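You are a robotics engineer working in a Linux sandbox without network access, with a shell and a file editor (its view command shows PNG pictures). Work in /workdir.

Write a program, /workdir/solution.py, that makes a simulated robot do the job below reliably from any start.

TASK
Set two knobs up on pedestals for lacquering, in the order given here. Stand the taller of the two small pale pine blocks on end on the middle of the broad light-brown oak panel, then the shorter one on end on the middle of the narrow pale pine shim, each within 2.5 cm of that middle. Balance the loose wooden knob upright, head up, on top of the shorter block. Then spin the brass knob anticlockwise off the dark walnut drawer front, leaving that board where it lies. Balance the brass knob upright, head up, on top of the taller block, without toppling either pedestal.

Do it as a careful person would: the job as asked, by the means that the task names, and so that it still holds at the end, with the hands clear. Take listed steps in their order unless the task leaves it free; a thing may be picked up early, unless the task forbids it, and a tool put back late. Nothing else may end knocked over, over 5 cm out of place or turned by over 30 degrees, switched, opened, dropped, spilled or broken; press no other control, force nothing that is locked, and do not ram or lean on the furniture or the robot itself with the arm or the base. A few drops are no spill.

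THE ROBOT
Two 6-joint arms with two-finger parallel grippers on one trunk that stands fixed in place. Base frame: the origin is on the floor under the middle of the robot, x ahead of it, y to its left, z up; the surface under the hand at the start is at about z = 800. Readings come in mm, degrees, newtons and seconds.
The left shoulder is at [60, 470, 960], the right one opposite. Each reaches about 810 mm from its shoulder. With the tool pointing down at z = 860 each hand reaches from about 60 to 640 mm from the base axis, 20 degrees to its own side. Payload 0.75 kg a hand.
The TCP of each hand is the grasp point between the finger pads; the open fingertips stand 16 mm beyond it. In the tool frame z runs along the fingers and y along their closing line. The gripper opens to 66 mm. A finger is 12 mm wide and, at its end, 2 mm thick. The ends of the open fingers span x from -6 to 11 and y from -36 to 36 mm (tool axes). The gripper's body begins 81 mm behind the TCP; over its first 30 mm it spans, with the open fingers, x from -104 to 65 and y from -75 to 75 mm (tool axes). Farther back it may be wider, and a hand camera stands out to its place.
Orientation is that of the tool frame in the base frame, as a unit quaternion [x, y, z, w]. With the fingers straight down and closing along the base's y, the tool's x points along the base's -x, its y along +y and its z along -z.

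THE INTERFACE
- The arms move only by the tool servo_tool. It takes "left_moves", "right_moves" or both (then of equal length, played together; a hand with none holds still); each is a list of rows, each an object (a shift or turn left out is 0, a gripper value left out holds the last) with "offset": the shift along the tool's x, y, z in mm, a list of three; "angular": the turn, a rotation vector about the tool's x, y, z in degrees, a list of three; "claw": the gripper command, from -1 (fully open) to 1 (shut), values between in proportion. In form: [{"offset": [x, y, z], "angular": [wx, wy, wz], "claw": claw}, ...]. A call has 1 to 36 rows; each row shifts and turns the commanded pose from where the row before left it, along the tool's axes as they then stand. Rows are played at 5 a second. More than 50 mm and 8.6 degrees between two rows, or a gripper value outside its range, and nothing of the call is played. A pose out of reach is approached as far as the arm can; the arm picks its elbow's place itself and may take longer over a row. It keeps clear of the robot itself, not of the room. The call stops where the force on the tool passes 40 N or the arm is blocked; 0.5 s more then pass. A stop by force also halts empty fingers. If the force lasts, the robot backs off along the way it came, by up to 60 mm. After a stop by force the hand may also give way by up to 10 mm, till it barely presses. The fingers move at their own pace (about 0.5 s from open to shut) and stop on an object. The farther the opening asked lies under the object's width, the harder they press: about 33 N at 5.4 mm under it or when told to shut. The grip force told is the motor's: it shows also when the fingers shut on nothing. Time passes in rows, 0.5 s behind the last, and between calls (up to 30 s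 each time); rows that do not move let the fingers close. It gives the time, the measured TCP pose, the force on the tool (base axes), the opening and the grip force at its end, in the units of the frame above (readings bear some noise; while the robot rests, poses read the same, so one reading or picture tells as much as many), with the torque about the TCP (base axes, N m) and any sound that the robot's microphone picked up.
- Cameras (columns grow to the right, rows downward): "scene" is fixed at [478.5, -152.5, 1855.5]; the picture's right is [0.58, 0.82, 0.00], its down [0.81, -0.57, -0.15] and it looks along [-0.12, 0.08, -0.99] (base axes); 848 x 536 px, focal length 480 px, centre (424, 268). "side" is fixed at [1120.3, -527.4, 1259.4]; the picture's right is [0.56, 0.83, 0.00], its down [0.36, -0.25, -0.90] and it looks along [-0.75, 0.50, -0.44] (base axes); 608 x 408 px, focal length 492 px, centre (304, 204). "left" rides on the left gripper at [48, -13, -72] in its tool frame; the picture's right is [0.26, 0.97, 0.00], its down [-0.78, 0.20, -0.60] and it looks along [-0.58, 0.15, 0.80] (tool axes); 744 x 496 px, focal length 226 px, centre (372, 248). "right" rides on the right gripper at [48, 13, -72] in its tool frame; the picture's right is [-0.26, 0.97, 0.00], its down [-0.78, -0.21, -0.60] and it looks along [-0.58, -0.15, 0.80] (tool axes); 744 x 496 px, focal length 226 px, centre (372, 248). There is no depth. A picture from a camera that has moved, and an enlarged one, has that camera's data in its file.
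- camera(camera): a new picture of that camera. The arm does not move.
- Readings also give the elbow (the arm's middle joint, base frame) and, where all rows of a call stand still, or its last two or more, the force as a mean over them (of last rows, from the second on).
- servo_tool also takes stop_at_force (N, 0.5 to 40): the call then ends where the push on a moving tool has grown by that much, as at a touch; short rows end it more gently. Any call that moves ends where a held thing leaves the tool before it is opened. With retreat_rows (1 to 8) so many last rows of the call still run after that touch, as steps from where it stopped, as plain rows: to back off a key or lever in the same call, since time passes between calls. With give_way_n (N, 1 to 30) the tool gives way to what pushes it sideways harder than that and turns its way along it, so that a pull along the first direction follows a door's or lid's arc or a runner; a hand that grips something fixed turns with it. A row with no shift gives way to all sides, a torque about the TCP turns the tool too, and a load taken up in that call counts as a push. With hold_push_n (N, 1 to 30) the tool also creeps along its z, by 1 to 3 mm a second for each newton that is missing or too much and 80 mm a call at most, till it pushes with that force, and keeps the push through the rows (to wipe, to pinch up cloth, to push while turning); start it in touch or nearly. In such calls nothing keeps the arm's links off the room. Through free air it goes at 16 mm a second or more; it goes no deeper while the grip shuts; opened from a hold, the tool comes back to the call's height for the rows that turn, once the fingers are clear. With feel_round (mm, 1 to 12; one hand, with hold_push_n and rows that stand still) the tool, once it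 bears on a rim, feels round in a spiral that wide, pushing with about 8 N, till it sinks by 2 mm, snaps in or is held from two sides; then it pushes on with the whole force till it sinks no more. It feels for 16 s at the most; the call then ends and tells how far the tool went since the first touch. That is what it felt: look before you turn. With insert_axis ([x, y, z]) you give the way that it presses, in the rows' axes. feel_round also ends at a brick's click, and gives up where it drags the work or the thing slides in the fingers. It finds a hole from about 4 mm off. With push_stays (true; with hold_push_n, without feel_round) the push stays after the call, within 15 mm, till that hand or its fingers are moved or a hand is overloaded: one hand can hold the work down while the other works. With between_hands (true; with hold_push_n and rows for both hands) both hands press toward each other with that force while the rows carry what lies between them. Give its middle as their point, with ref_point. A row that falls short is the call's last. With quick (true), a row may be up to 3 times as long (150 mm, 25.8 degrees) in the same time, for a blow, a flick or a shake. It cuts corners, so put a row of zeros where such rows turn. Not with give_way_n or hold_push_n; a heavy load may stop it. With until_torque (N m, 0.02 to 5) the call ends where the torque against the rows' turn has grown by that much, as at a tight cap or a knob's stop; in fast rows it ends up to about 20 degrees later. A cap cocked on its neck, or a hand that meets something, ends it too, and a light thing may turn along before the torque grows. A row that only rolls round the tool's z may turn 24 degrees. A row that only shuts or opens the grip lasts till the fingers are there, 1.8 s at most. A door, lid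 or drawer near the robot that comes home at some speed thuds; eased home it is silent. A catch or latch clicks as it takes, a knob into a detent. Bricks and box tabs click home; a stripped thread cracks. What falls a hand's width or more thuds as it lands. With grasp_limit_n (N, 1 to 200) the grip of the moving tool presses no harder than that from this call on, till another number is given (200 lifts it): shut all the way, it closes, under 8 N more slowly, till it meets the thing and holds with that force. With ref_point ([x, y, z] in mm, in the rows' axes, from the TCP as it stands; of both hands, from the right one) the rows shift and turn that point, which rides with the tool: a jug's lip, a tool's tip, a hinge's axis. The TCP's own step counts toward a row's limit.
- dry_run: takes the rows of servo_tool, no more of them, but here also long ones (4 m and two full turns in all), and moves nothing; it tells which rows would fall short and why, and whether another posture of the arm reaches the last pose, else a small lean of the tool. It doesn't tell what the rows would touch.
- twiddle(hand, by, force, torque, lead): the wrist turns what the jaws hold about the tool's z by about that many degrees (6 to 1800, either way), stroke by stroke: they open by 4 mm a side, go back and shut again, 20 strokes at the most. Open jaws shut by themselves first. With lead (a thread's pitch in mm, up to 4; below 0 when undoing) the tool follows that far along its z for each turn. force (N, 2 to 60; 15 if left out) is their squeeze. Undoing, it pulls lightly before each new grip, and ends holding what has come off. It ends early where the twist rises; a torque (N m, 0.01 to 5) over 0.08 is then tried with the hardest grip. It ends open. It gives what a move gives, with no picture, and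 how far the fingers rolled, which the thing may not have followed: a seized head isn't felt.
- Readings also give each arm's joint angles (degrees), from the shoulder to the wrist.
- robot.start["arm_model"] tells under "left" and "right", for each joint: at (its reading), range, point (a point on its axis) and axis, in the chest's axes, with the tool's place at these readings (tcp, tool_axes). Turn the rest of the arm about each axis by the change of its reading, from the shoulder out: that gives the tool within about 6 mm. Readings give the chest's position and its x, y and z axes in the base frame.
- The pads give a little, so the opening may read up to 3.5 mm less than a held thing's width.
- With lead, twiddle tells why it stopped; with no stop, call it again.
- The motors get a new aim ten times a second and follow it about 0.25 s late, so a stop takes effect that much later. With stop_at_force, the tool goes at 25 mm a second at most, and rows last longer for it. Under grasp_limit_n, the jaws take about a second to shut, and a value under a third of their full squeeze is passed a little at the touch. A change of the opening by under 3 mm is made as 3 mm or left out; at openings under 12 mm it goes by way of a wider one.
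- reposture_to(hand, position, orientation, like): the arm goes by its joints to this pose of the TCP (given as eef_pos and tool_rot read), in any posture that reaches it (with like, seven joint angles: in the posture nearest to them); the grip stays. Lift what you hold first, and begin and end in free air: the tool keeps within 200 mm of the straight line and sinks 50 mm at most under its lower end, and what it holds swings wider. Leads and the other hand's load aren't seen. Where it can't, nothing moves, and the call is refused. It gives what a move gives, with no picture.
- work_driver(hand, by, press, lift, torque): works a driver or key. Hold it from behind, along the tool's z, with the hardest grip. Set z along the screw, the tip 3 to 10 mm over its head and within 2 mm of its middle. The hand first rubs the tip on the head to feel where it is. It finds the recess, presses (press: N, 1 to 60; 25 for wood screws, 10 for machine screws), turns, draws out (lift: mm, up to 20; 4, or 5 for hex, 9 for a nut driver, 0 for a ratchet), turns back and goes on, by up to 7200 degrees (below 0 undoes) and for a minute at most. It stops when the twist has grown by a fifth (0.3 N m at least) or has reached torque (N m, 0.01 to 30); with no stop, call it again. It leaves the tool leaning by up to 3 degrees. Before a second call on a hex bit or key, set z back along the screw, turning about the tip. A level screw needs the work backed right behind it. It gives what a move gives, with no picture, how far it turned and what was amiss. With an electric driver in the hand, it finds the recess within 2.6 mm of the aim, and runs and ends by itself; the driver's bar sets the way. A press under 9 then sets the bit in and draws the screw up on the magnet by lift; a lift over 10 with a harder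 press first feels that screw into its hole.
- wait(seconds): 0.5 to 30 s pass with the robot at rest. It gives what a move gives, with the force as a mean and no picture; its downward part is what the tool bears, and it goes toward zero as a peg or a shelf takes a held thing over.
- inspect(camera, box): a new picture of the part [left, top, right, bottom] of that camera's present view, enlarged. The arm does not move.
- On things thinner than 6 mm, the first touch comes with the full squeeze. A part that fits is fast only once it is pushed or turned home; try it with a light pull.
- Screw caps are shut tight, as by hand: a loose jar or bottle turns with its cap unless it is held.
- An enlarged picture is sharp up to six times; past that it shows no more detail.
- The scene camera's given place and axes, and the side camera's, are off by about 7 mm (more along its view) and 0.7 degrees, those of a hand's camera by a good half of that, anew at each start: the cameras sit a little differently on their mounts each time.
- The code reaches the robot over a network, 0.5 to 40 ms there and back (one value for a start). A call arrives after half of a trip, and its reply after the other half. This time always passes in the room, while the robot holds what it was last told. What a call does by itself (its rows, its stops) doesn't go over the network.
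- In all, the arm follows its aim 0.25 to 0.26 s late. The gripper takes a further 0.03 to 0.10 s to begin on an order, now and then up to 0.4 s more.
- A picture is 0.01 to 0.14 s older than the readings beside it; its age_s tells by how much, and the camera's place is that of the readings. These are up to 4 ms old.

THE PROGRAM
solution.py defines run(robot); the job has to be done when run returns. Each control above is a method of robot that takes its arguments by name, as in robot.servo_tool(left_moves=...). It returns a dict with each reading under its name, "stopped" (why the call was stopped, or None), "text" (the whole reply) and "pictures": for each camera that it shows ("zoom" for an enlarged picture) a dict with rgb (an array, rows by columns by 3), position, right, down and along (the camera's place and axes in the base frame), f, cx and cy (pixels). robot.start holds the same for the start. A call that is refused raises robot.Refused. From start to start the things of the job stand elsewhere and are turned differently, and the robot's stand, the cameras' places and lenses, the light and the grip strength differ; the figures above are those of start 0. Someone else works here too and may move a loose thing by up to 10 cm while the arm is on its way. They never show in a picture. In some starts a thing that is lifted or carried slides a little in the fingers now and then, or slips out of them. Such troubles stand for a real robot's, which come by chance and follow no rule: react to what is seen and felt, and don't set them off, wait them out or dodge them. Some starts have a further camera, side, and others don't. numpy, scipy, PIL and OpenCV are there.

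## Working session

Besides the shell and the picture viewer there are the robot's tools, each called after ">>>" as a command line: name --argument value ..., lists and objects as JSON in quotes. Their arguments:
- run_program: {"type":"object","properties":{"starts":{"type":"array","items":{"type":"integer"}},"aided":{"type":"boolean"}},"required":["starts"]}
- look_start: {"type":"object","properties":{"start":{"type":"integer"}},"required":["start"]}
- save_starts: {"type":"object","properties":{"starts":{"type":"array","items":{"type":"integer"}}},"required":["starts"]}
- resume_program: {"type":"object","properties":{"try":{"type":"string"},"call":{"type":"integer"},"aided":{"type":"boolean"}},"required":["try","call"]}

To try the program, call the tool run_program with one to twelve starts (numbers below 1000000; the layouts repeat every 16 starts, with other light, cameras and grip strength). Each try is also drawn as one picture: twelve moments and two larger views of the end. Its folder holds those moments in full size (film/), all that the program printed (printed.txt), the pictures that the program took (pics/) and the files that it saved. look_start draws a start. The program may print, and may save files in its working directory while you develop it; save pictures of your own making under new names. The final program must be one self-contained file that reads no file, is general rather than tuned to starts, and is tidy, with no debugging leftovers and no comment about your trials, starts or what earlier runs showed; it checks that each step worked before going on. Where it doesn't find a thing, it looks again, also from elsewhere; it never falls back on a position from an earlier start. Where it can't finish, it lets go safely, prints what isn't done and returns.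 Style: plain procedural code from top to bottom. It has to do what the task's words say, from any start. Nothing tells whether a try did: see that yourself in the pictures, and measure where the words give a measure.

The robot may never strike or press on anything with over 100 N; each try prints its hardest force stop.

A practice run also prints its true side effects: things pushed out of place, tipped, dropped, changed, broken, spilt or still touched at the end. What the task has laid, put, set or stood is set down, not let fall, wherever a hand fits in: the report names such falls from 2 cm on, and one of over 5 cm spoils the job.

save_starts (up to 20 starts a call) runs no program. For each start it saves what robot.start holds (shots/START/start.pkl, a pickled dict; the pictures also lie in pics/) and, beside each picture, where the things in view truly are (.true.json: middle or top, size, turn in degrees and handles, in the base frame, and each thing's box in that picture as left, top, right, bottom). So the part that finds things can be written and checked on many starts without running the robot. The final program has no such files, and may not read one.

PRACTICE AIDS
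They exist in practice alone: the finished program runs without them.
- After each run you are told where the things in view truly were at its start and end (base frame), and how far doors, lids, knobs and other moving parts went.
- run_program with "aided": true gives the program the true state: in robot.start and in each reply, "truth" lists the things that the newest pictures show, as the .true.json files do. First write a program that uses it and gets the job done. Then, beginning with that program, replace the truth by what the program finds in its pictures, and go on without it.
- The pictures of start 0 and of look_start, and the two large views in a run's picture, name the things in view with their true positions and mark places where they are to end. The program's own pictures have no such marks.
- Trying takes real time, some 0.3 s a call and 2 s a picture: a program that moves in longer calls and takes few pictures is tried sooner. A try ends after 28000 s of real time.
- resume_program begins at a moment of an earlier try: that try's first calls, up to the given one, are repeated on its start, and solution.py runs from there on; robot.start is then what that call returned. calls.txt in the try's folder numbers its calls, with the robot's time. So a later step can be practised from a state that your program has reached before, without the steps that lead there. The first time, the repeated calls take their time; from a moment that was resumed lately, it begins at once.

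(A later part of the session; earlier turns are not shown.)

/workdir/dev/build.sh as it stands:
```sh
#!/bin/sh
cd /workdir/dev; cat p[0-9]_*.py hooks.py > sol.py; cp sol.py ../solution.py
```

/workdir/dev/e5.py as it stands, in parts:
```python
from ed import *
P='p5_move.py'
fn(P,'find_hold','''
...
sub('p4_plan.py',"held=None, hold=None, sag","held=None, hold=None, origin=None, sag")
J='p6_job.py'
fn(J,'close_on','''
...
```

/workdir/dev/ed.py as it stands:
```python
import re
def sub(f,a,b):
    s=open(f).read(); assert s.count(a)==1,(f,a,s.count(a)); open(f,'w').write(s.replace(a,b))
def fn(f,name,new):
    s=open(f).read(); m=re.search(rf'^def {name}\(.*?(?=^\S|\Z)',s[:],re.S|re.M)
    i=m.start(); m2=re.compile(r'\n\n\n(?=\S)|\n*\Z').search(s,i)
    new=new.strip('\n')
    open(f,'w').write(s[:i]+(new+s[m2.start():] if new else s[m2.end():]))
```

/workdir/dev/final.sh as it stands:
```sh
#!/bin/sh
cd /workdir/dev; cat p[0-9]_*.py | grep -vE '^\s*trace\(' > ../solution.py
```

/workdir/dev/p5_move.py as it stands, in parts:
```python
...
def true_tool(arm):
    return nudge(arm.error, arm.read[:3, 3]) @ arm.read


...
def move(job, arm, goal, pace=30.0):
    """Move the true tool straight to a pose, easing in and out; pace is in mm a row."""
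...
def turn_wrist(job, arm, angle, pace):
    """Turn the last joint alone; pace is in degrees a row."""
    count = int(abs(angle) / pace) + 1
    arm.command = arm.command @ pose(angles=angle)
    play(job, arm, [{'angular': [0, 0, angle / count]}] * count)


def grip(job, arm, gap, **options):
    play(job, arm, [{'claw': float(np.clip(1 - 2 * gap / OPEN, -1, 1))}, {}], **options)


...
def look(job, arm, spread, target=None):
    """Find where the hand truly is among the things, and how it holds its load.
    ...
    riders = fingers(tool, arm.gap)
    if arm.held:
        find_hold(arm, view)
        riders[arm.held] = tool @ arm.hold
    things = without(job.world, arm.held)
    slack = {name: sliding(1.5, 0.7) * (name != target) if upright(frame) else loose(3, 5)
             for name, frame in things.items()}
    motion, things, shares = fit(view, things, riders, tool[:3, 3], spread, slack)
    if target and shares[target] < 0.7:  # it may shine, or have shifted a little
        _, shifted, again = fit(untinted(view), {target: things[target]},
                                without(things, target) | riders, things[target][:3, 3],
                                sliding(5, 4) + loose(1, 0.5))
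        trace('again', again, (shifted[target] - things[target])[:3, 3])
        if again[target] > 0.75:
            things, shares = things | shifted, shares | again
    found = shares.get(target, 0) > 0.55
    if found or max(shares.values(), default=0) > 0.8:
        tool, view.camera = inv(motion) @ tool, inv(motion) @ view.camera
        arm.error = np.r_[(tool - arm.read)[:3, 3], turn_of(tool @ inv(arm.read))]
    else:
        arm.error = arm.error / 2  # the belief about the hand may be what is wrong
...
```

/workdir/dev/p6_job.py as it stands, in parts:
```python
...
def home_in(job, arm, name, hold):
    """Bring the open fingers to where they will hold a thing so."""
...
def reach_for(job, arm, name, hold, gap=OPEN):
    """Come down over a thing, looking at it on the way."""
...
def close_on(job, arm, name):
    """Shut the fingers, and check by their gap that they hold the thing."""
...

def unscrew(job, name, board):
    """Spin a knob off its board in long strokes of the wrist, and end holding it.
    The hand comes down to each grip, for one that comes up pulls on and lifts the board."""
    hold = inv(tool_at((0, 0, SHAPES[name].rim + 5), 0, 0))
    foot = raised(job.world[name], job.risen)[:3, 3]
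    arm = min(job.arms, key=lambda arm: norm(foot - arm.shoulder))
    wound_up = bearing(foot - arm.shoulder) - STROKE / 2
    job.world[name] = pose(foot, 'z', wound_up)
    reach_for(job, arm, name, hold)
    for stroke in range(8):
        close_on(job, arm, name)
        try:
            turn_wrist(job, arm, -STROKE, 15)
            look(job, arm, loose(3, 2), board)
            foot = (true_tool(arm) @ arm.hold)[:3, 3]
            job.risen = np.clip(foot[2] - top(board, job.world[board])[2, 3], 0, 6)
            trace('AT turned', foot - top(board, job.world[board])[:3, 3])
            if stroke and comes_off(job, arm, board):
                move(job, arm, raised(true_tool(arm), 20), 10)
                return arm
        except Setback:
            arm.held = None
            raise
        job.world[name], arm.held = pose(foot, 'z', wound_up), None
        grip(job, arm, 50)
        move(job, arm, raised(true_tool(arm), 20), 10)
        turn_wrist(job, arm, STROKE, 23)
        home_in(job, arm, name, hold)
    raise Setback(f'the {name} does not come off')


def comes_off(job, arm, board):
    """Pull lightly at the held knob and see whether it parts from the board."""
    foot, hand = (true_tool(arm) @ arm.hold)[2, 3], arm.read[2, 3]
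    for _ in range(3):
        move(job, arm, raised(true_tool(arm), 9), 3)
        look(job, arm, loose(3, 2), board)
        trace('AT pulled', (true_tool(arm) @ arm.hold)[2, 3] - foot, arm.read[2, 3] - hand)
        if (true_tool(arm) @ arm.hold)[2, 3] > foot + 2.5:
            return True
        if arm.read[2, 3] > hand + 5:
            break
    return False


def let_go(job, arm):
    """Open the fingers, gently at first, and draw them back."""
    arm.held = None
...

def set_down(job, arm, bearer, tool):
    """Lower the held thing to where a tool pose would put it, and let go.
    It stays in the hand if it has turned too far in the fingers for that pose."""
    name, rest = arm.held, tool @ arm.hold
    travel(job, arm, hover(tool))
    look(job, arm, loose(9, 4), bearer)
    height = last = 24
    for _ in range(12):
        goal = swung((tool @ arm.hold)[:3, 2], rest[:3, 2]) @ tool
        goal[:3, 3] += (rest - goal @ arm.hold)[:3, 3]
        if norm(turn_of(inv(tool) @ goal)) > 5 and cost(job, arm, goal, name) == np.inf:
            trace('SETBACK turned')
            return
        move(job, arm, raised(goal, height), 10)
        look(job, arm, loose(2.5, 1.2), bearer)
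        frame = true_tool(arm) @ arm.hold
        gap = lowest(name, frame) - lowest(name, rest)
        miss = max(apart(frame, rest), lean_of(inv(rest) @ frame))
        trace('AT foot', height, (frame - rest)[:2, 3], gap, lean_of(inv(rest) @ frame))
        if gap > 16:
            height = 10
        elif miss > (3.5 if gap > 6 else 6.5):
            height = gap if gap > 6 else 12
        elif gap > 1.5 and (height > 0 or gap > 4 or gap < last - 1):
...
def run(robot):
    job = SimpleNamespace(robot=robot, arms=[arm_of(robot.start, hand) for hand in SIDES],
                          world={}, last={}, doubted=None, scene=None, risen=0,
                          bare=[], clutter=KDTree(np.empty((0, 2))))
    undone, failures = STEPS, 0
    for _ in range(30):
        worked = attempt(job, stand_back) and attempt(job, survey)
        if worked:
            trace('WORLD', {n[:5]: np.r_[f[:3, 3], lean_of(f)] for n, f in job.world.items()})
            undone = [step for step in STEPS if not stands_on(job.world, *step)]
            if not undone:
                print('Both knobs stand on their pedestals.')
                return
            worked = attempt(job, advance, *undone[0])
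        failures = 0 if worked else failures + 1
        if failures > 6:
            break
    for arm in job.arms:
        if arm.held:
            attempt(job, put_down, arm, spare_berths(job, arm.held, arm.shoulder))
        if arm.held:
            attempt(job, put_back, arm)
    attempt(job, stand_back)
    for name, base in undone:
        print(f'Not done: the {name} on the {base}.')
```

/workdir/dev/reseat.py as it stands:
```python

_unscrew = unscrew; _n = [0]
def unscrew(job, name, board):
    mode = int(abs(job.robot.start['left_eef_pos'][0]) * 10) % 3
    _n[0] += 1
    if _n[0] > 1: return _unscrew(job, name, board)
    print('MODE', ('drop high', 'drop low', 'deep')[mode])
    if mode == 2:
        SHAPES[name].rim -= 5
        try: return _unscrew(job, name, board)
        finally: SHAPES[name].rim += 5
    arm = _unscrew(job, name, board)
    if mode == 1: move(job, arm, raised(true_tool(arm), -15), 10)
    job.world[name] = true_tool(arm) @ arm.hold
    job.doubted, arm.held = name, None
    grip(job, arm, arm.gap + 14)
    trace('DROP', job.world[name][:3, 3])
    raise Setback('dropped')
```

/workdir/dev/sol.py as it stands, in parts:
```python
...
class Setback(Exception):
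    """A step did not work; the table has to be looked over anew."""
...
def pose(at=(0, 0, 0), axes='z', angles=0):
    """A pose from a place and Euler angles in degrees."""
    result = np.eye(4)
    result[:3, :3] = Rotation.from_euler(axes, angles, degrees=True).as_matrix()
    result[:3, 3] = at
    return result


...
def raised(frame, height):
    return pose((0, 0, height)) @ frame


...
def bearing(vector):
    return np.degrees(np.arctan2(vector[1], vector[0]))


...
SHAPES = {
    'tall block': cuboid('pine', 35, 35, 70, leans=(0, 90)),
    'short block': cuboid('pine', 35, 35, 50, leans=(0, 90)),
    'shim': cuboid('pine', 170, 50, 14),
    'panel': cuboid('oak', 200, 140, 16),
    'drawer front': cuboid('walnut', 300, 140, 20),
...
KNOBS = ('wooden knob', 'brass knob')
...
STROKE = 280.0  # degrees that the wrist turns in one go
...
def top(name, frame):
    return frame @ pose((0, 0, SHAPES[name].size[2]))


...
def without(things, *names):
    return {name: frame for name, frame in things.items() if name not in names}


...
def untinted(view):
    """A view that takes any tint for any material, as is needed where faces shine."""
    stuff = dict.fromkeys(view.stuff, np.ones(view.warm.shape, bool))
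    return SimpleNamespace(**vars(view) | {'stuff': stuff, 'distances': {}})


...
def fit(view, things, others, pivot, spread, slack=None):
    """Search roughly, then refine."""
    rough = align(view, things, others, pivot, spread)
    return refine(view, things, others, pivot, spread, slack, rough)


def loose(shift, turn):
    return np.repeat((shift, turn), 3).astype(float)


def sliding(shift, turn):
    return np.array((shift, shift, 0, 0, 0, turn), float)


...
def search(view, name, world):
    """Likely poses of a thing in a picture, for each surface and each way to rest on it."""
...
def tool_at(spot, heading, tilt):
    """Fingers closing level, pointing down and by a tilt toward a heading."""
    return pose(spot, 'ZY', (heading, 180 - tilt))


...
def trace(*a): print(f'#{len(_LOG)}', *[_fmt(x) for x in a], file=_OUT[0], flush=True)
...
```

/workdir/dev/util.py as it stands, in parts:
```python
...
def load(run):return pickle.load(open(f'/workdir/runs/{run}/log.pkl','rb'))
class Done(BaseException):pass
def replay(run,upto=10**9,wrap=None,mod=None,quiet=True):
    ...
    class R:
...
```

```bash
cd /workdir/dev; for s in 40 21; do echo == $s; grep -vE " (joints|move|board) " ../runs/022_start$s/trace.txt | sed -n '/AT turned/,$p' | grep -vE " WORLD " | cut -c1-150 | head -52 | tail -42; done; python - <<'E'
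import pickle,re
for s in (21,37,40,32,24,36,45):
    st,log=pickle.load(open(f'/workdir/runs/022_start{s}/log.pkl','rb'))
    n0=int(re.search(r'#(\d+) DROP',open(f'/workdir/runs/022_start{s}/trace.txt').read())[1]);o=[]
    for i,(n,k,r) in enumerate(log,1):
        if i>n0 and n=='camera' and k['camera']=='scene':
            t={x['name'][:5]:x for x in r['truth']};b,k=t['walnu'],t['brass']
            o.append((i,[int(k['centre'][j]-b['centre'][j]) for j in (0,1)],k['centre'][2],k['tilt']))
    print(s,o[:3])
E
```

```text
== 40
#127 hold {brass knob:0.97} [0.6 0.6 27.2] moved [-0.3 0.4 0.1] [-0.9 -0.7 -0.8]
#127 hold {brass knob:0.97} [0.6 0.6 27.2] moved [-0.3 0.4 0.1] [-0.9 -0.7 -1.2]
#127 look drawer front [-8.0 -3.3 1.9] [0.2 1.7 4.2] {drawe:1}
#127 AT pulled 5.74 6.16
#130 DROP [358.8 -73.0 833.0]
#130 SETBACK dropped
#135 TRUTH ()
#138 pieces set() ((short 0.26 (541 -366 816) 0) (short 0.32 (528 -386 836) 93) (short 0.35 (579 191 814) 0) (woode 0.65 (579 191 864) 0) (tall  0.65 
#140 look None [-9.1 -6.6 -0.5] [-2.3 0.5 3.3] {drawe:0.99 panel:1 shim:1 tall :1 short:0.96 woode:1 brass:0.9}
#141 pieces set() ((brass 0.09 (352 -75 853) 178) (brass 0.11 (384 -62 828) 70) (brass 0.76 (358 -75 820) 0))
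#144 look brass knob [-9.3 -3.5 2.2] [0.1 1.7 4.5] {drawe:1 panel:1 brass:0.71}
#146 again {brass knob:0.56} [-0.0 -0.1 -0.4]
#146 look brass knob [-9.7 -3.6 2.2] [-0.0 1.8 4.4] {drawe:1 panel:0.7 brass:0.53}
#146 SETBACK the brass knob is not where it was
#149 TRUTH ()
#152 pieces set() ((short 0.21 (541 -366 816) 0) (short 0.3 (528 -386 836) 93) (short 0.35 (579 191 814) 0) (woode 0.65 (579 191 864) 0) (tall  0.07 (
#154 look None [-8.8 -6.7 -0.5] [-2.3 0.5 3.2] {drawe:1 panel:1 shim:0.93 tall :0.98 short:1 woode:1 brass:0.97}
#155 pieces set() ((brass 0.04 (385 -62 829) 71) (brass 0.06 (352 -75 853) 178) (brass 0.77 (357 -76 820) 0))
#158 again {brass knob:0.71} [0.1 -0.1 -0.3]
#158 look brass knob [-10.0 -4.2 2.4] [0.1 1.6 4.5] {drawe:1 panel:1 brass:0.65}
#160 again {brass knob:0.63} [0.1 -0.1 -0.5]
#160 look brass knob [-9.9 -4.4 2.1] [0.0 1.8 4.5] {drawe:1 panel:0.83 brass:0.52}
#160 SETBACK the brass knob is not where it was
#163 TRUTH ()
#166 pieces set() ((short 0.22 (541 -366 816) 0) (short 0.32 (528 -386 836) 93) (short 0.35 (579 191 814) 0) (woode 0.65 (579 191 864) 0) (tall  0.65 
#168 look None [-8.8 -6.8 -0.2] [-2.4 0.6 3.2] {drawe:0.99 panel:1 shim:1 tall :0.98 short:0.96 woode:1 brass:0.95}
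#169 pieces set() ((brass 0.06 (352 -75 853) 178) (brass 0.08 (385 -65 829) 72) (brass 0.77 (357 -76 820) 0))
#172 again {brass knob:0.85} [0.2 -0.1 -0.4]
#172 look brass knob [-10.2 -4.6 2.2] [0.1 1.5 4.6] {drawe:1 panel:1 brass:0.85}
#174 again {brass knob:0.73} [0.2 -0.2 -0.6]
#174 look brass knob [-10.5 -4.3 2.5] [0.1 1.7 4.5] {drawe:1 panel:0.71 brass:0.57}
#176 again {brass knob:0.48} [-0.0 -0.2 -0.6]
#176 look brass knob [-10.2 -4.4 2.1] [0.0 1.7 4.5] {drawe:1 panel:0.64 brass:0.44}
#176 SETBACK the brass knob is not where it was
#179 TRUTH ()
#182 pieces set() ((short 0.22 (541 -366 816) 0) (short 0.32 (528 -386 836) 93) (short 0.35 (579 191 814) 0) (woode 0.65 (579 191 864) 0) (tall  0.65 
#184 look None [-9.0 -6.7 -0.4] [-2.4 0.6 3.2] {drawe:0.99 panel:0.98 shim:0.96 tall :1 short:1 woode:0.93 brass:0.97}
#185 pieces set() ((brass 0.06 (352 -75 853) 178) (brass 0.11 (384 -63 828) 70) (brass 0.79 (357 -76 820) 0))
#188 again {brass knob:0.82} [0.0 -0.0 -0.4]
#188 look brass knob [-10.5 -4.4 2.1] [0.1 1.6 4.6] {drawe:1 panel:1 brass:0.82}
#190 again {brass knob:0.66} [-0.1 -0.1 -0.6]
#190 look brass knob [-10.3 -4.5 2.1] [0.0 1.7 4.5] {drawe:1 panel:0.71 brass:0.59}
== 21
#116 hold {brass knob:0.93} [0.4 0.4 27.8] moved [-0.1 0.1 -0.1] [-0.3 -0.2 -0.1]
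#116 hold {brass knob:0.91} [0.4 0.4 27.8] moved [-0.1 0.2 -0.0] [-0.3 -0.2 -0.2]
#116 look drawer front [5.5 2.5 1.6] [-0.1 -1.0 4.0] {drawe:1}
#116 AT pulled 6.87 6.89
#119 DROP [374.4 -71.9 834.2]
#119 SETBACK dropped
#124 TRUTH ()
#127 pieces set() ((short 0.34 (673 130 814) 0) (woode 0.07 (673 130 814) 0) (woode 0.63 (672 127 864) 0) (brass 0.03 (386 -63 849) 126) (brass 0.1 (3
#129 look None [2.1 2.1 2.8] [-1.0 -1.4 3.8] {drawe:1 panel:1 shim:0.96 tall :0.93 short:1 woode:1 brass:0.15}
#130 pieces set() ((brass 0.08 (406 -59 828) 69) (brass 0.1 (368 -72 853) 176) (brass 0.64 (372 -71 820) 0))
#133 look brass knob [3.8 1.8 1.6] [0.1 -0.9 4.1] {drawe:1 panel:1 tall :1 brass:0.98}
#135 look brass knob [3.6 1.7 1.7] [0.1 -0.8 4.2] {drawe:1 panel:0.97 tall :1 brass:0.98}
#137 look brass knob [3.6 2.0 1.4] [0.1 -0.9 4.2] {drawe:1 panel:0.97 tall :0.62 brass:0.91}
#137 AT grasp [1.3 -0.1 -15.0]
#139 look brass knob [3.8 1.9 1.7] [0.1 -0.9 4.2] {drawe:1 panel:0.89 tall :0.47 brass:0.91}
#139 AT grasp [-0.6 -0.9 -0.8]
#140 closed 29.9
#141 TEXT servo_tool 197.2 (stopped in row 12 (right hand): the held thing left the tool; the commanded pose is now the measured one) stopped in row 1
#141 SETBACK the brass knob slipped out of the fingers
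#145 TRUTH ()
#148 pieces set() ((short 0.35 (673 130 814) 0) (woode 0.05 (673 130 814) 0) (woode 0.65 (672 127 864) 0) (brass 0.05 (400 -53 849) 125) (brass 0.07 (
#150 look None [1.7 1.2 3.0] [-0.9 -1.4 3.9] {drawe:1 panel:1 shim:0.97 tall :0.96 short:1 woode:0.96 brass:0.27}
#151 pieces set() ((brass 0.07 (380 -57 853) 176) (brass 0.08 (417 -42 828) 70) (brass 0.63 (385 -57 820) 0))
#154 look brass knob [3.1 2.0 2.2] [0.2 -1.3 4.1] {drawe:1 panel:1 tall :0.95 brass:0.98}
#156 look brass knob [3.7 2.2 1.9] [0.2 -1.1 4.2] {drawe:1 panel:0.97 tall :0.86 brass:0.98}
#158 look brass knob [3.5 2.3 1.8] [0.1 -1.0 4.2] {drawe:1 panel:0.97 tall :0.71 brass:0.91}
#158 AT grasp [2.0 -0.5 -14.8]
#160 look brass knob [3.7 2.3 1.8] [0.2 -1.2 4.2] {drawe:1 panel:0.84 tall :0.53 brass:0.94}
#160 AT grasp [0.4 -1.1 -0.7]
#161 closed 30.9
#163 hold {brass knob:0.96} [0.8 0.1 27.2] moved [1.3 -1.0 -1.6] [-0.0 -0.1 -0.3]
#163 hold {brass knob:0.94} [0.8 0.1 27.1] moved [1.3 -1.0 -1.6] [-0.0 -0.1 -0.5]
#163 look drawer front [4.9 1.7 1.7] [0.1 -0.9 3.8] {drawe:1}
#163 AT turned [0.6 0.5 4.9]
#167 look brass knob [5.3 3.5 1.9] [0.0 -1.0 4.1] {drawe:1 panel:0.96 tall :0.59 brass:1}
#167 AT grasp [0.5 0.6 -22.1]
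#169 look brass knob [5.0 3.4 1.9] [0.1 -1.0 3.8] {drawe:1 panel:0.88 tall :0.31 brass:0.98}
#169 AT grasp [0.3 -1.8 -1.0]
#170 closed 30.3
#172 hold {brass knob:0.5} [-2.0 1.6 28.8] moved [-1.5 -0.2 -0.4] [0.9 -2.7 -0.1]
#172 hold {brass knob:0.99} [-1.0 1.8 27.1] moved [-0.5 -0.0 -2.1] [-3.4 0.2 0.2]
#172 look drawer front [6.3 3.2 1.6] [0.1 -0.9 3.8] {drawe:1}
21 [(124, [0, 0], 841.0, 0), (145, [0, 0], 840.0, 0), (188, [95, -301], 902.0, 0)]
37 [(123, [0, 0], 841.0, 0), (144, [0, 0], 840.0, 0), (187, [88, -300], 902.0, 0)]
40 [(135, [-2, -5], 836.0, 0), (149, [-2, -5], 836.0, 0), (163, [-2, -5], 836.0, 0)]
32 [(141, [0, 0], 841.0, 0), (162, [0, 0], 840.0, 0), (192, [0, 0], 840.0, 0)]
24 [(123, [0, 0], 841.0, 0), (144, [0, 0], 840.0, 0), (189, [165, -295], 902.0, 0)]
36 [(137, [-22, 8], 834.0, 71), (169, [239, -90], 902.0, 0)]
45 [(125, [0, 0], 841.0, 0), (146, [0, 0], 840.0, 0), (192, [71, -83], 836.0, 0)]
```

```bash
cd /workdir/dev; export OMP_NUM_THREADS=1 OPENBLAS_NUM_THREADS=1; python - <<'E'
from ed import *
P='p6_job.py'
fn(P,'unscrew','''
def unscrew(job, name, board):
    """Spin a knob off its board in long strokes of the wrist, and end holding it.
    The hand comes down to each grip, so as not to lift the board. A knob that may be
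    free already is pulled at first, for it jams if it is spun loose on its stud."""
    hold = inv(tool_at((0, 0, SHAPES[name].rim + 5), 0, 0))
    foot = job.world[name][:3, 3]
    arm = min(job.arms, key=lambda arm: norm(foot - arm.shoulder))
    wound_up = bearing(foot - arm.shoulder) - STROKE / 2
    job.world[name] = pose(foot, 'z', wound_up)
    reach_for(job, arm, name, hold)
    for stroke in range(8):
        close_on(job, arm, name)
        try:
            if not stroke and job.strokes > 1 and comes_off(job, arm, board):
                return arm
            turn_wrist(job, arm, -STROKE, 15)
            job.strokes += 1
            look(job, arm, loose(3, 2), board)
            foot = (true_tool(arm) @ arm.hold)[:3, 3]
            trace('AT turned', foot - top(board, job.world[board])[:3, 3])
            if job.strokes > 1 and comes_off(job, arm, board):
                return arm
        except Setback:
            arm.held = None
            raise
        job.world[name], arm.held = pose(foot, 'z', wound_up), None
        grip(job, arm, 50)
        move(job, arm, raised(true_tool(arm), 20), 10)
        turn_wrist(job, arm, STROKE, 23)
        home_in(job, arm, name, hold)
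    raise Setback(f'the {name} does not come off')
''')
fn(P,'comes_off','''
def comes_off(job, arm, board):
    """Pull lightly at the held knob, and lift it clear if it parts from the board."""
    foot, start = (true_tool(arm) @ arm.hold)[2, 3], arm.read[2, 3]
    for _ in range(3):
        move(job, arm, raised(true_tool(arm), 9), 3)
        look(job, arm, loose(3, 2), board)
        trace('AT pulled', (true_tool(arm) @ arm.hold)[2, 3] - foot, arm.read[2, 3] - start)
        if (true_tool(arm) @ arm.hold)[2, 3] > foot + 2.5:
            move(job, arm, raised(true_tool(arm), 20), 10)
            return True
        if arm.read[2, 3] > start + 5:
            break
    move(job, arm, raised(true_tool(arm), start - arm.read[2, 3]), 3)
    return False
''')
sub(P,"scene=None, risen=0,","scene=None, strokes=0,")
sub(P,'''def set_down(job, arm, bearer, tool):''','''def follow(job, arm, spread, bearer, rest):
    """Look at a bearer, and shift a resting place on it by as much as it has shifted."""
    before = job.world.get(bearer, rest)
    look(job, arm, spread, bearer)
    return pose((job.world.get(bearer, rest) - before)[:3, 3]) @ rest


def set_down(job, arm, bearer, tool):''')
sub(P,"    look(job, arm, loose(9, 4), bearer)\n","    rest = follow(job, arm, loose(9, 4), bearer, rest)\n")
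sub(P,"        look(job, arm, loose(2.5, 1.2), bearer)\n","        rest = follow(job, arm, loose(2.5, 1.2), bearer, rest)\n")
sub('p5_move.py','''    if target and shares[target] < 0.7:  # it may shine, or have shifted a little
        _, shifted, again = fit(untinted(view), {target: things[target]},
                                without(things, target) | riders, things[target][:3, 3],
                                sliding(5, 4) + loose(1, 0.5))
''','''    if target and shares[target] < 0.7:  # it may shine, have shifted, or sit up on a stud
        _, shifted, again = fit(untinted(view), {target: things[target]},
                                without(things, target) | riders, things[target][:3, 3],
                                np.array((6, 6, 4 if target in KNOBS else 1, 0.5, 0.5, 4.5)))
''')
E
./build.sh; cat > t29.py <<'E'
from util import *
for run in sys.argv[1:]:
    def wrap(mod,R):
        f0=mod.fit
        def f(view,things,others,pivot,spread,slack=None):
            r=f0(view,things,others,pivot,spread,slack)
            if len(things)==1 and np.allclose(spread,sliding(5,4)+loose(1,.5)) and list(things)[0] in KNOBS:
                n=list(things)[0]
                q=f0(untinted(view),things,others,pivot,np.array((6,6,4,.5,.5,4.5)))
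                print(run,R.i,n,round(r[2][n],2),(r[1][n]-things[n])[:3,3].round(1),'|',round(q[2][n],2),(q[1][n]-things[n])[:3,3].round(1),flush=True)
            return r
        mod.fit=f; mod.print=lambda *a:None
    replay(run,wrap=wrap)
E
timeout 500 python -u t29.py 014_start21 > a.txt 2>&1 & timeout 500 python -u t29.py 022_start40 014_start24 > b.txt 2>&1; wait; cat a.txt b.txt | cut -c1-120
```

```text
014_start21 221 brass knob 0.67 [ 0.4 -0.1  0.2] | 1.0 [0.3 1.2 4.6]
014_start21 223 brass knob 0.55 [0.1 0.2 0.3] | 0.94 [0.5 1.8 5. ]
014_start21 225 brass knob 0.73 [-0.1  0.7  1. ] | 0.95 [0.2 2.4 5.1]
014_start21 240 brass knob 0.56 [0.  0.1 0. ] | 1.0 [0.9 1.5 5. ]
014_start21 252 brass knob 0.75 [0.1 0.1 0.4] | 1.0 [0.4 0.8 4. ]
014_start21 254 brass knob 0.63 [0.2 0.1 0.4] | 1.0 [0.6 1.2 4.7]
014_start21 256 brass knob 0.68 [0.1 0.2 0.5] | 0.96 [0.4 1.7 5.1]
014_start21 264 brass knob 0.74 [ 4.4 -7.1  0.8] | 0.6 [ 1.  -0.8  0.2]
014_start21 279 brass knob 0.69 [0.  0.2 0.5] | 1.0 [0.1 1.3 4.6]
014_start21 283 brass knob 0.72 [0.2 0.3 0.7] | 0.98 [0.7 1.9 5. ]
022_start40 146 brass knob 0.56 [-0.  -0.1 -0.4] | 1.0 [-0.3 -0.9 -3.9]
022_start40 158 brass knob 0.71 [ 0.1 -0.1 -0.3] | 1.0 [-0.1 -1.  -4.3]
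022_start40 160 brass knob 0.63 [ 0.1 -0.1 -0.5] | 1.0 [-0.2 -0.9 -3.9]
022_start40 172 brass knob 0.85 [ 0.2 -0.1 -0.4] | 1.0 [ 0.2 -1.  -4.1]
022_start40 174 brass knob 0.73 [ 0.2 -0.2 -0.6] | 1.0 [-0.1 -0.9 -3.6]
022_start40 176 brass knob 0.48 [-0.  -0.2 -0.6] | 1.0 [-0.2 -1.  -3.6]
022_start40 188 brass knob 0.82 [ 0.  -0.  -0.4] | 1.0 [-0.  -0.8 -4.2]
022_start40 190 brass knob 0.66 [-0.1 -0.1 -0.6] | 0.98 [-0.2 -0.8 -3.5]
022_start40 192 brass knob 0.53 [ 0.3 -0.3 -0.6] | 1.0 [-0.  -1.1 -3.6]
022_start40 204 brass knob 0.67 [ 0.3 -0.1 -0.3] | 1.0 [ 0.1 -0.9 -4.5]
022_start40 206 brass knob 0.54 [ 0.  -0.1 -0.4] | 0.98 [-0.1 -1.  -4. ]
022_start40 218 brass knob 0.86 [ 0.5 -0.2 -0.4] | 1.0 [ 0.3 -1.1 -4.3]
022_start40 220 brass knob 0.92 [ 0.1 -0.2 -0.8] | 1.0 [-0.1 -0.8 -3.4]
022_start40 222 brass knob 0.96 [-0.1 -0.5 -2.3] | 0.97 [-0.1 -0.8 -2.7]
014_start24 150 wooden knob 0.7 [-0. -0.  0.] | 0.93 [-0. -0. -0.]
014_start24 152 wooden knob 0.49 [-0. -0. -0.] | 0.91 [-0.1  0.  -0. ]
014_start24 175 wooden knob 0.54 [0. 0. 0.] | 0.92 [0.2 0.5 0.1]
014_start24 194 wooden knob 0.71 [0. 0. 0.] | 0.91 [-0. -0. -0.]
014_start24 196 wooden knob 0.67 [ 0. -0. -0.] | 0.9 [-0.   0.1  0. ]
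014_start24 198 wooden knob 0.52 [0. 0. 0.] | 0.92 [ 0.   0.1 -0. ]
014_start24 217 wooden knob 0.7 [0.1 0.1 0.1] | 0.99 [0.1 0.1 0.1]
014_start24 221 wooden knob 0.55 [ 0.  -0.1  0. ] | 0.9 [0.4 0.4 0.1]
014_start24 223 wooden knob 0.6 [0. 0. 0.] | 0.94 [-0.1 -0.1 -0. ]
```

```bash
cd /workdir/dev; python - <<'E'
from ed import *
sub('reseat.py','''        SHAPES[name].rim -= 5
        try: return _unscrew(job, name, board)
        finally: SHAPES[name].rim += 5
''','''        job.strokes = 2
        return _unscrew(job, name, board)
''')
sub('reseat.py',"'deep'","'early pull'")
E
./build.sh; cat reseat.py >> ../solution.py
```

```text
(no output)
```

>>> run_program --starts '[21,37,40,32,24,43,45]' --aided true

```text
start 21: the program ran to its end; ended at 216 s after 158 calls; force stops 0; side effects: none; picture: runs/023_start21/film.png
truly, at the start (base frame, mm): pine block middle [286.0, -327.0, 835.0], turned -44.0 degrees; oak panel middle [478.0, -363.0, 808.0], turned 103.0 degrees; pine block middle [327.0, 127.0, 825.0], turned 164.0 degrees; pine shim middle [671.0, 127.0, 807.0], turned 13.0 degrees; large oak knob middle [433.0, 197.0, 820.0], turned -63.0 degrees; walnut drawer front middle [370.0, -70.0, 810.0], turned -90.0 degrees; brass knob middle [370.0, -70.0, 836.0], turned -90.0 degrees
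truly, at the end (base frame, mm): pine block middle [479.0, -363.0, 851.0], turned -76.0 degrees; oak panel middle [478.0, -363.0, 808.0], turned 103.0 degrees; pine block middle [671.0, 127.0, 839.0], turned -120.0 degrees; pine shim middle [671.0, 127.0, 807.0], turned 13.0 degrees; large oak knob middle [671.0, 126.0, 884.0], turned -97.0 degrees; walnut drawer front middle [368.0, -72.0, 810.0], turned -90.0 degrees; brass knob middle [478.0, -363.0, 902.0], turned -149.0 degrees; sanding sleeve middle [447.0, -550.0, 820.0], turned 10.0 degrees; sanding sleeve middle [424.0, -678.0, 820.0], turned 35.0 degrees
MODE drop low
Setback: dropped.
Both knobs stand on their pedestals.
real 364 cpu 35

start 37: the program ran to its end; ended at 215 s after 161 calls; force stops 0; side effects: none; picture: runs/023_start37/film.png
truly, at the start (base frame, mm): pine block middle [286.0, -327.0, 835.0], turned -44.0 degrees; oak panel middle [478.0, -363.0, 808.0], turned 103.0 degrees; pine block middle [327.0, 127.0, 825.0], turned 164.0 degrees; pine shim middle [671.0, 127.0, 807.0], turned 13.0 degrees; large oak knob middle [433.0, 197.0, 820.0], turned -63.0 degrees; walnut drawer front middle [370.0, -70.0, 810.0], turned -90.0 degrees; brass knob middle [370.0, -70.0, 836.0], turned -90.0 degrees
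truly, at the end (base frame, mm): pine block middle [479.0, -361.0, 851.0], turned -74.0 degrees; oak panel middle [478.0, -363.0, 808.0], turned 103.0 degrees; pine block middle [671.0, 126.0, 839.0], turned -119.0 degrees; pine shim middle [671.0, 127.0, 807.0], turned 13.0 degrees; large oak knob middle [670.0, 125.0, 884.0], turned -93.0 degrees; walnut drawer front middle [371.0, -71.0, 810.0], turned -90.0 degrees; brass knob middle [479.0, -360.0, 902.0], turned -148.0 degrees; sanding sleeve middle [447.0, -550.0, 820.0], turned 10.0 degrees; sanding sleeve middle [424.0, -678.0, 820.0], turned 35.0 degrees
MODE drop high
Setback: dropped.
Both knobs stand on their pedestals.
real 354 cpu 34

start 40: the program ran to its end; ended at 233 s after 167 calls; force stops 0; side effects: none; picture: runs/023_start40/film.png
truly, at the start (base frame, mm): pine block middle [376.0, -280.0, 835.0], turned -112.0 degrees; oak panel middle [555.0, -360.0, 808.0], turned 63.0 degrees; pine block middle [353.0, 177.0, 825.0], turned -37.0 degrees; pine shim middle [590.0, 193.0, 807.0], turned -53.0 degrees; large oak knob middle [418.0, 129.0, 820.0], turned 101.0 degrees; walnut drawer front middle [370.0, -70.0, 810.0], turned -90.0 degrees; brass knob middle [370.0, -70.0, 836.0], turned -90.0 degrees
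truly, at the end (base frame, mm): pine block middle [556.0, -359.0, 851.0], turned -122.0 degrees; oak panel middle [555.0, -360.0, 808.0], turned 63.0 degrees; pine block middle [591.0, 193.0, 839.0], turned -118.0 degrees; pine shim middle [590.0, 193.0, 807.0], turned -53.0 degrees; large oak knob middle [589.0, 192.0, 884.0], turned 148.0 degrees; walnut drawer front middle [369.0, -71.0, 810.0], turned -90.0 degrees; brass knob middle [555.0, -357.0, 902.0], turned -107.0 degrees; sanding sleeve middle [447.0, -550.0, 820.0], turned 10.0 degrees; sanding sleeve middle [424.0, -678.0, 820.0], turned 35.0 degrees
Setback: the short block is not where it was.
MODE drop low
Setback: dropped.
Both knobs stand on their pedestals.
real 393 cpu 39

start 32: the program ran to its end; ended at 248 s after 179 calls; force stops 0; side effects: none; picture: runs/023_start32/film.png
truly, at the start (base frame, mm): pine block middle [282.0, -327.0, 835.0], turned -104.0 degrees; oak panel middle [548.0, -342.0, 808.0], turned -98.0 degrees; pine block middle [363.0, 182.0, 825.0], turned 95.0 degrees; pine shim middle [683.0, 138.0, 807.0], turned 56.0 degrees; large oak knob middle [452.0, 206.0, 820.0], turned 59.0 degrees; walnut drawer front middle [370.0, -20.0, 810.0], turned -90.0 degrees; brass knob middle [370.0, -20.0, 836.0], turned -90.0 degrees; sanding sleeve middle [447.0, -500.0, 820.0], turned 10.0 degrees
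truly, at the end (base frame, mm): pine block middle [548.0, -342.0, 851.0], turned -165.0 degrees; oak panel middle [548.0, -342.0, 808.0], turned -98.0 degrees; pine block middle [684.0, 137.0, 839.0], turned 137.0 degrees; pine shim middle [683.0, 138.0, 807.0], turned 56.0 degrees; large oak knob middle [685.0, 138.0, 884.0], turned 151.0 degrees; walnut drawer front middle [369.0, -22.0, 810.0], turned -90.0 degrees; brass knob middle [548.0, -341.0, 902.0], turned -152.0 degrees; sanding sleeve middle [424.0, -628.0, 820.0], turned 35.0 degrees; sanding sleeve middle [447.0, -500.0, 820.0], turned 10.0 degrees
Setback: the short block is not where it was.
MODE drop high
Setback: dropped.
Both knobs stand on their pedestals.
real 411 cpu 41

start 24: the program ran to its end; ended at 225 s after 165 calls; force stops 0; side effects: none; picture: runs/023_start24/film.png
truly, at the start (base frame, mm): pine block middle [376.0, -280.0, 835.0], turned -112.0 degrees; oak panel middle [555.0, -360.0, 808.0], turned 63.0 degrees; pine block middle [353.0, 177.0, 825.0], turned -37.0 degrees; pine shim middle [590.0, 193.0, 807.0], turned -53.0 degrees; large oak knob middle [418.0, 129.0, 820.0], turned 101.0 degrees; walnut drawer front middle [370.0, -70.0, 810.0], turned -90.0 degrees; brass knob middle [370.0, -70.0, 836.0], turned -90.0 degrees
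truly, at the end (base frame, mm): pine block middle [554.0, -359.0, 851.0], turned -168.0 degrees; oak panel middle [555.0, -360.0, 808.0], turned 63.0 degrees; pine block middle [591.0, 191.0, 839.0], turned -28.0 degrees; pine shim middle [590.0, 193.0, 807.0], turned -53.0 degrees; large oak knob middle [591.0, 193.0, 884.0], turned 149.0 degrees; walnut drawer front middle [370.0, -71.0, 810.0], turned -90.0 degrees; brass knob middle [555.0, -359.0, 902.0], turned -148.0 degrees; sanding sleeve middle [447.0, -550.0, 820.0], turned 10.0 degrees; sanding sleeve middle [424.0, -678.0, 820.0], turned 35.0 degrees
Setback: the short block is not where it was.
MODE drop high
Setback: dropped.
Both knobs stand on their pedestals.
real 372 cpu 38

start 43: the program ran to its end; ended at 240 s after 175 calls; force stops 0; side effects: none; picture: runs/023_start43/film.png
truly, at the start (base frame, mm): pine block middle [385.0, -161.0, 835.0], turned 40.0 degrees; oak panel middle [566.0, -217.0, 808.0], turned -96.0 degrees; pine block middle [397.0, 234.0, 825.0], turned 68.0 degrees; pine shim middle [695.0, 202.0, 807.0], turned -161.0 degrees; large oak knob middle [469.0, 327.0, 820.0], turned -110.0 degrees; walnut drawer front middle [370.0, 30.0, 810.0], turned -90.0 degrees; brass knob middle [370.0, 30.0, 836.0], turned -90.0 degrees; sanding sleeve middle [447.0, -450.0, 820.0], turned 10.0 degrees
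truly, at the end (base frame, mm): pine block middle [567.0, -216.0, 851.0], turned 28.0 degrees; oak panel middle [566.0, -217.0, 808.0], turned -96.0 degrees; pine block middle [701.0, 204.0, 839.0], turned -7.0 degrees; pine shim middle [695.0, 202.0, 807.0], turned -161.0 degrees; large oak knob middle [702.0, 205.0, 884.0], turned -27.0 degrees; walnut drawer front middle [367.0, 35.0, 810.0], turned -90.0 degrees; brass knob middle [568.0, -216.0, 902.0], turned -52.0 degrees; sanding sleeve middle [424.0, -578.0, 820.0], turned 35.0 degrees; sanding sleeve middle [447.0, -450.0, 820.0], turned 10.0 degrees
MODE early pull
Both knobs stand on their pedestals.
real 406 cpu 37

start 45: the program ran to its end; ended at 256 s after 193 calls; force stops 0; side effects: none; picture: runs/023_start45/film.png
truly, at the start (base frame, mm): pine block middle [349.0, -308.0, 835.0], turned 76.0 degrees; oak panel middle [579.0, -286.0, 808.0], turned -150.0 degrees; pine block middle [285.0, 243.0, 825.0], turned -147.0 degrees; pine shim middle [582.0, 179.0, 807.0], turned -125.0 degrees; large oak knob middle [426.0, 184.0, 820.0], turned 130.0 degrees; walnut drawer front middle [370.0, -70.0, 810.0], turned -90.0 degrees; brass knob middle [370.0, -70.0, 836.0], turned -90.0 degrees
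truly, at the end (base frame, mm): pine block middle [580.0, -283.0, 851.0], turned 108.0 degrees; oak panel middle [579.0, -286.0, 808.0], turned -150.0 degrees; pine block middle [582.0, 179.0, 839.0], turned 150.0 degrees; pine shim middle [582.0, 179.0, 807.0], turned -125.0 degrees; large oak knob middle [582.0, 178.0, 884.0], turned 176.0 degrees; walnut drawer front middle [369.0, -72.0, 810.0], turned -90.0 degrees; brass knob middle [579.0, -283.0, 902.0], turned -145.0 degrees; sanding sleeve middle [447.0, -550.0, 820.0], turned 10.0 degrees; sanding sleeve middle [424.0, -678.0, 820.0], turned 35.0 degrees
MODE drop low
Setback: dropped.
Both knobs stand on their pedestals.
real 429 cpu 41
```

```bash
cd /workdir/dev; python - <<'E'
from ed import *
sub('p6_job.py',"free already is pulled at first, for it jams if it is spun loose on its stud.","free already is tried with a pull before it is spun any further.")
E
./build.sh; ./final.sh; cd ..; python -c "import solution"; awk 'length>100{print "long: "FNR}' solution.py; grep -nE "trace|truth|pickle|open\(|risen|\s+$" solution.py; md5sum solution.py; cp solution.py dev/old/c4/final2.py; python -c "print([s%16 for s in (204,221,238,255,272,289,306,323,340,357,374,391)],[s%16 for s in (50008,60009,70010,80011,90012,100013,200014,300015,400000,500001,600002,700003)])"
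```

```text
115ed72c1aa4c7373f5f49789b29ec75  solution.py
[12, 13, 14, 15, 0, 1, 2, 3, 4, 5, 6, 7] [8, 9, 10, 11, 12, 13, 14, 15, 0, 1, 2, 3]
```

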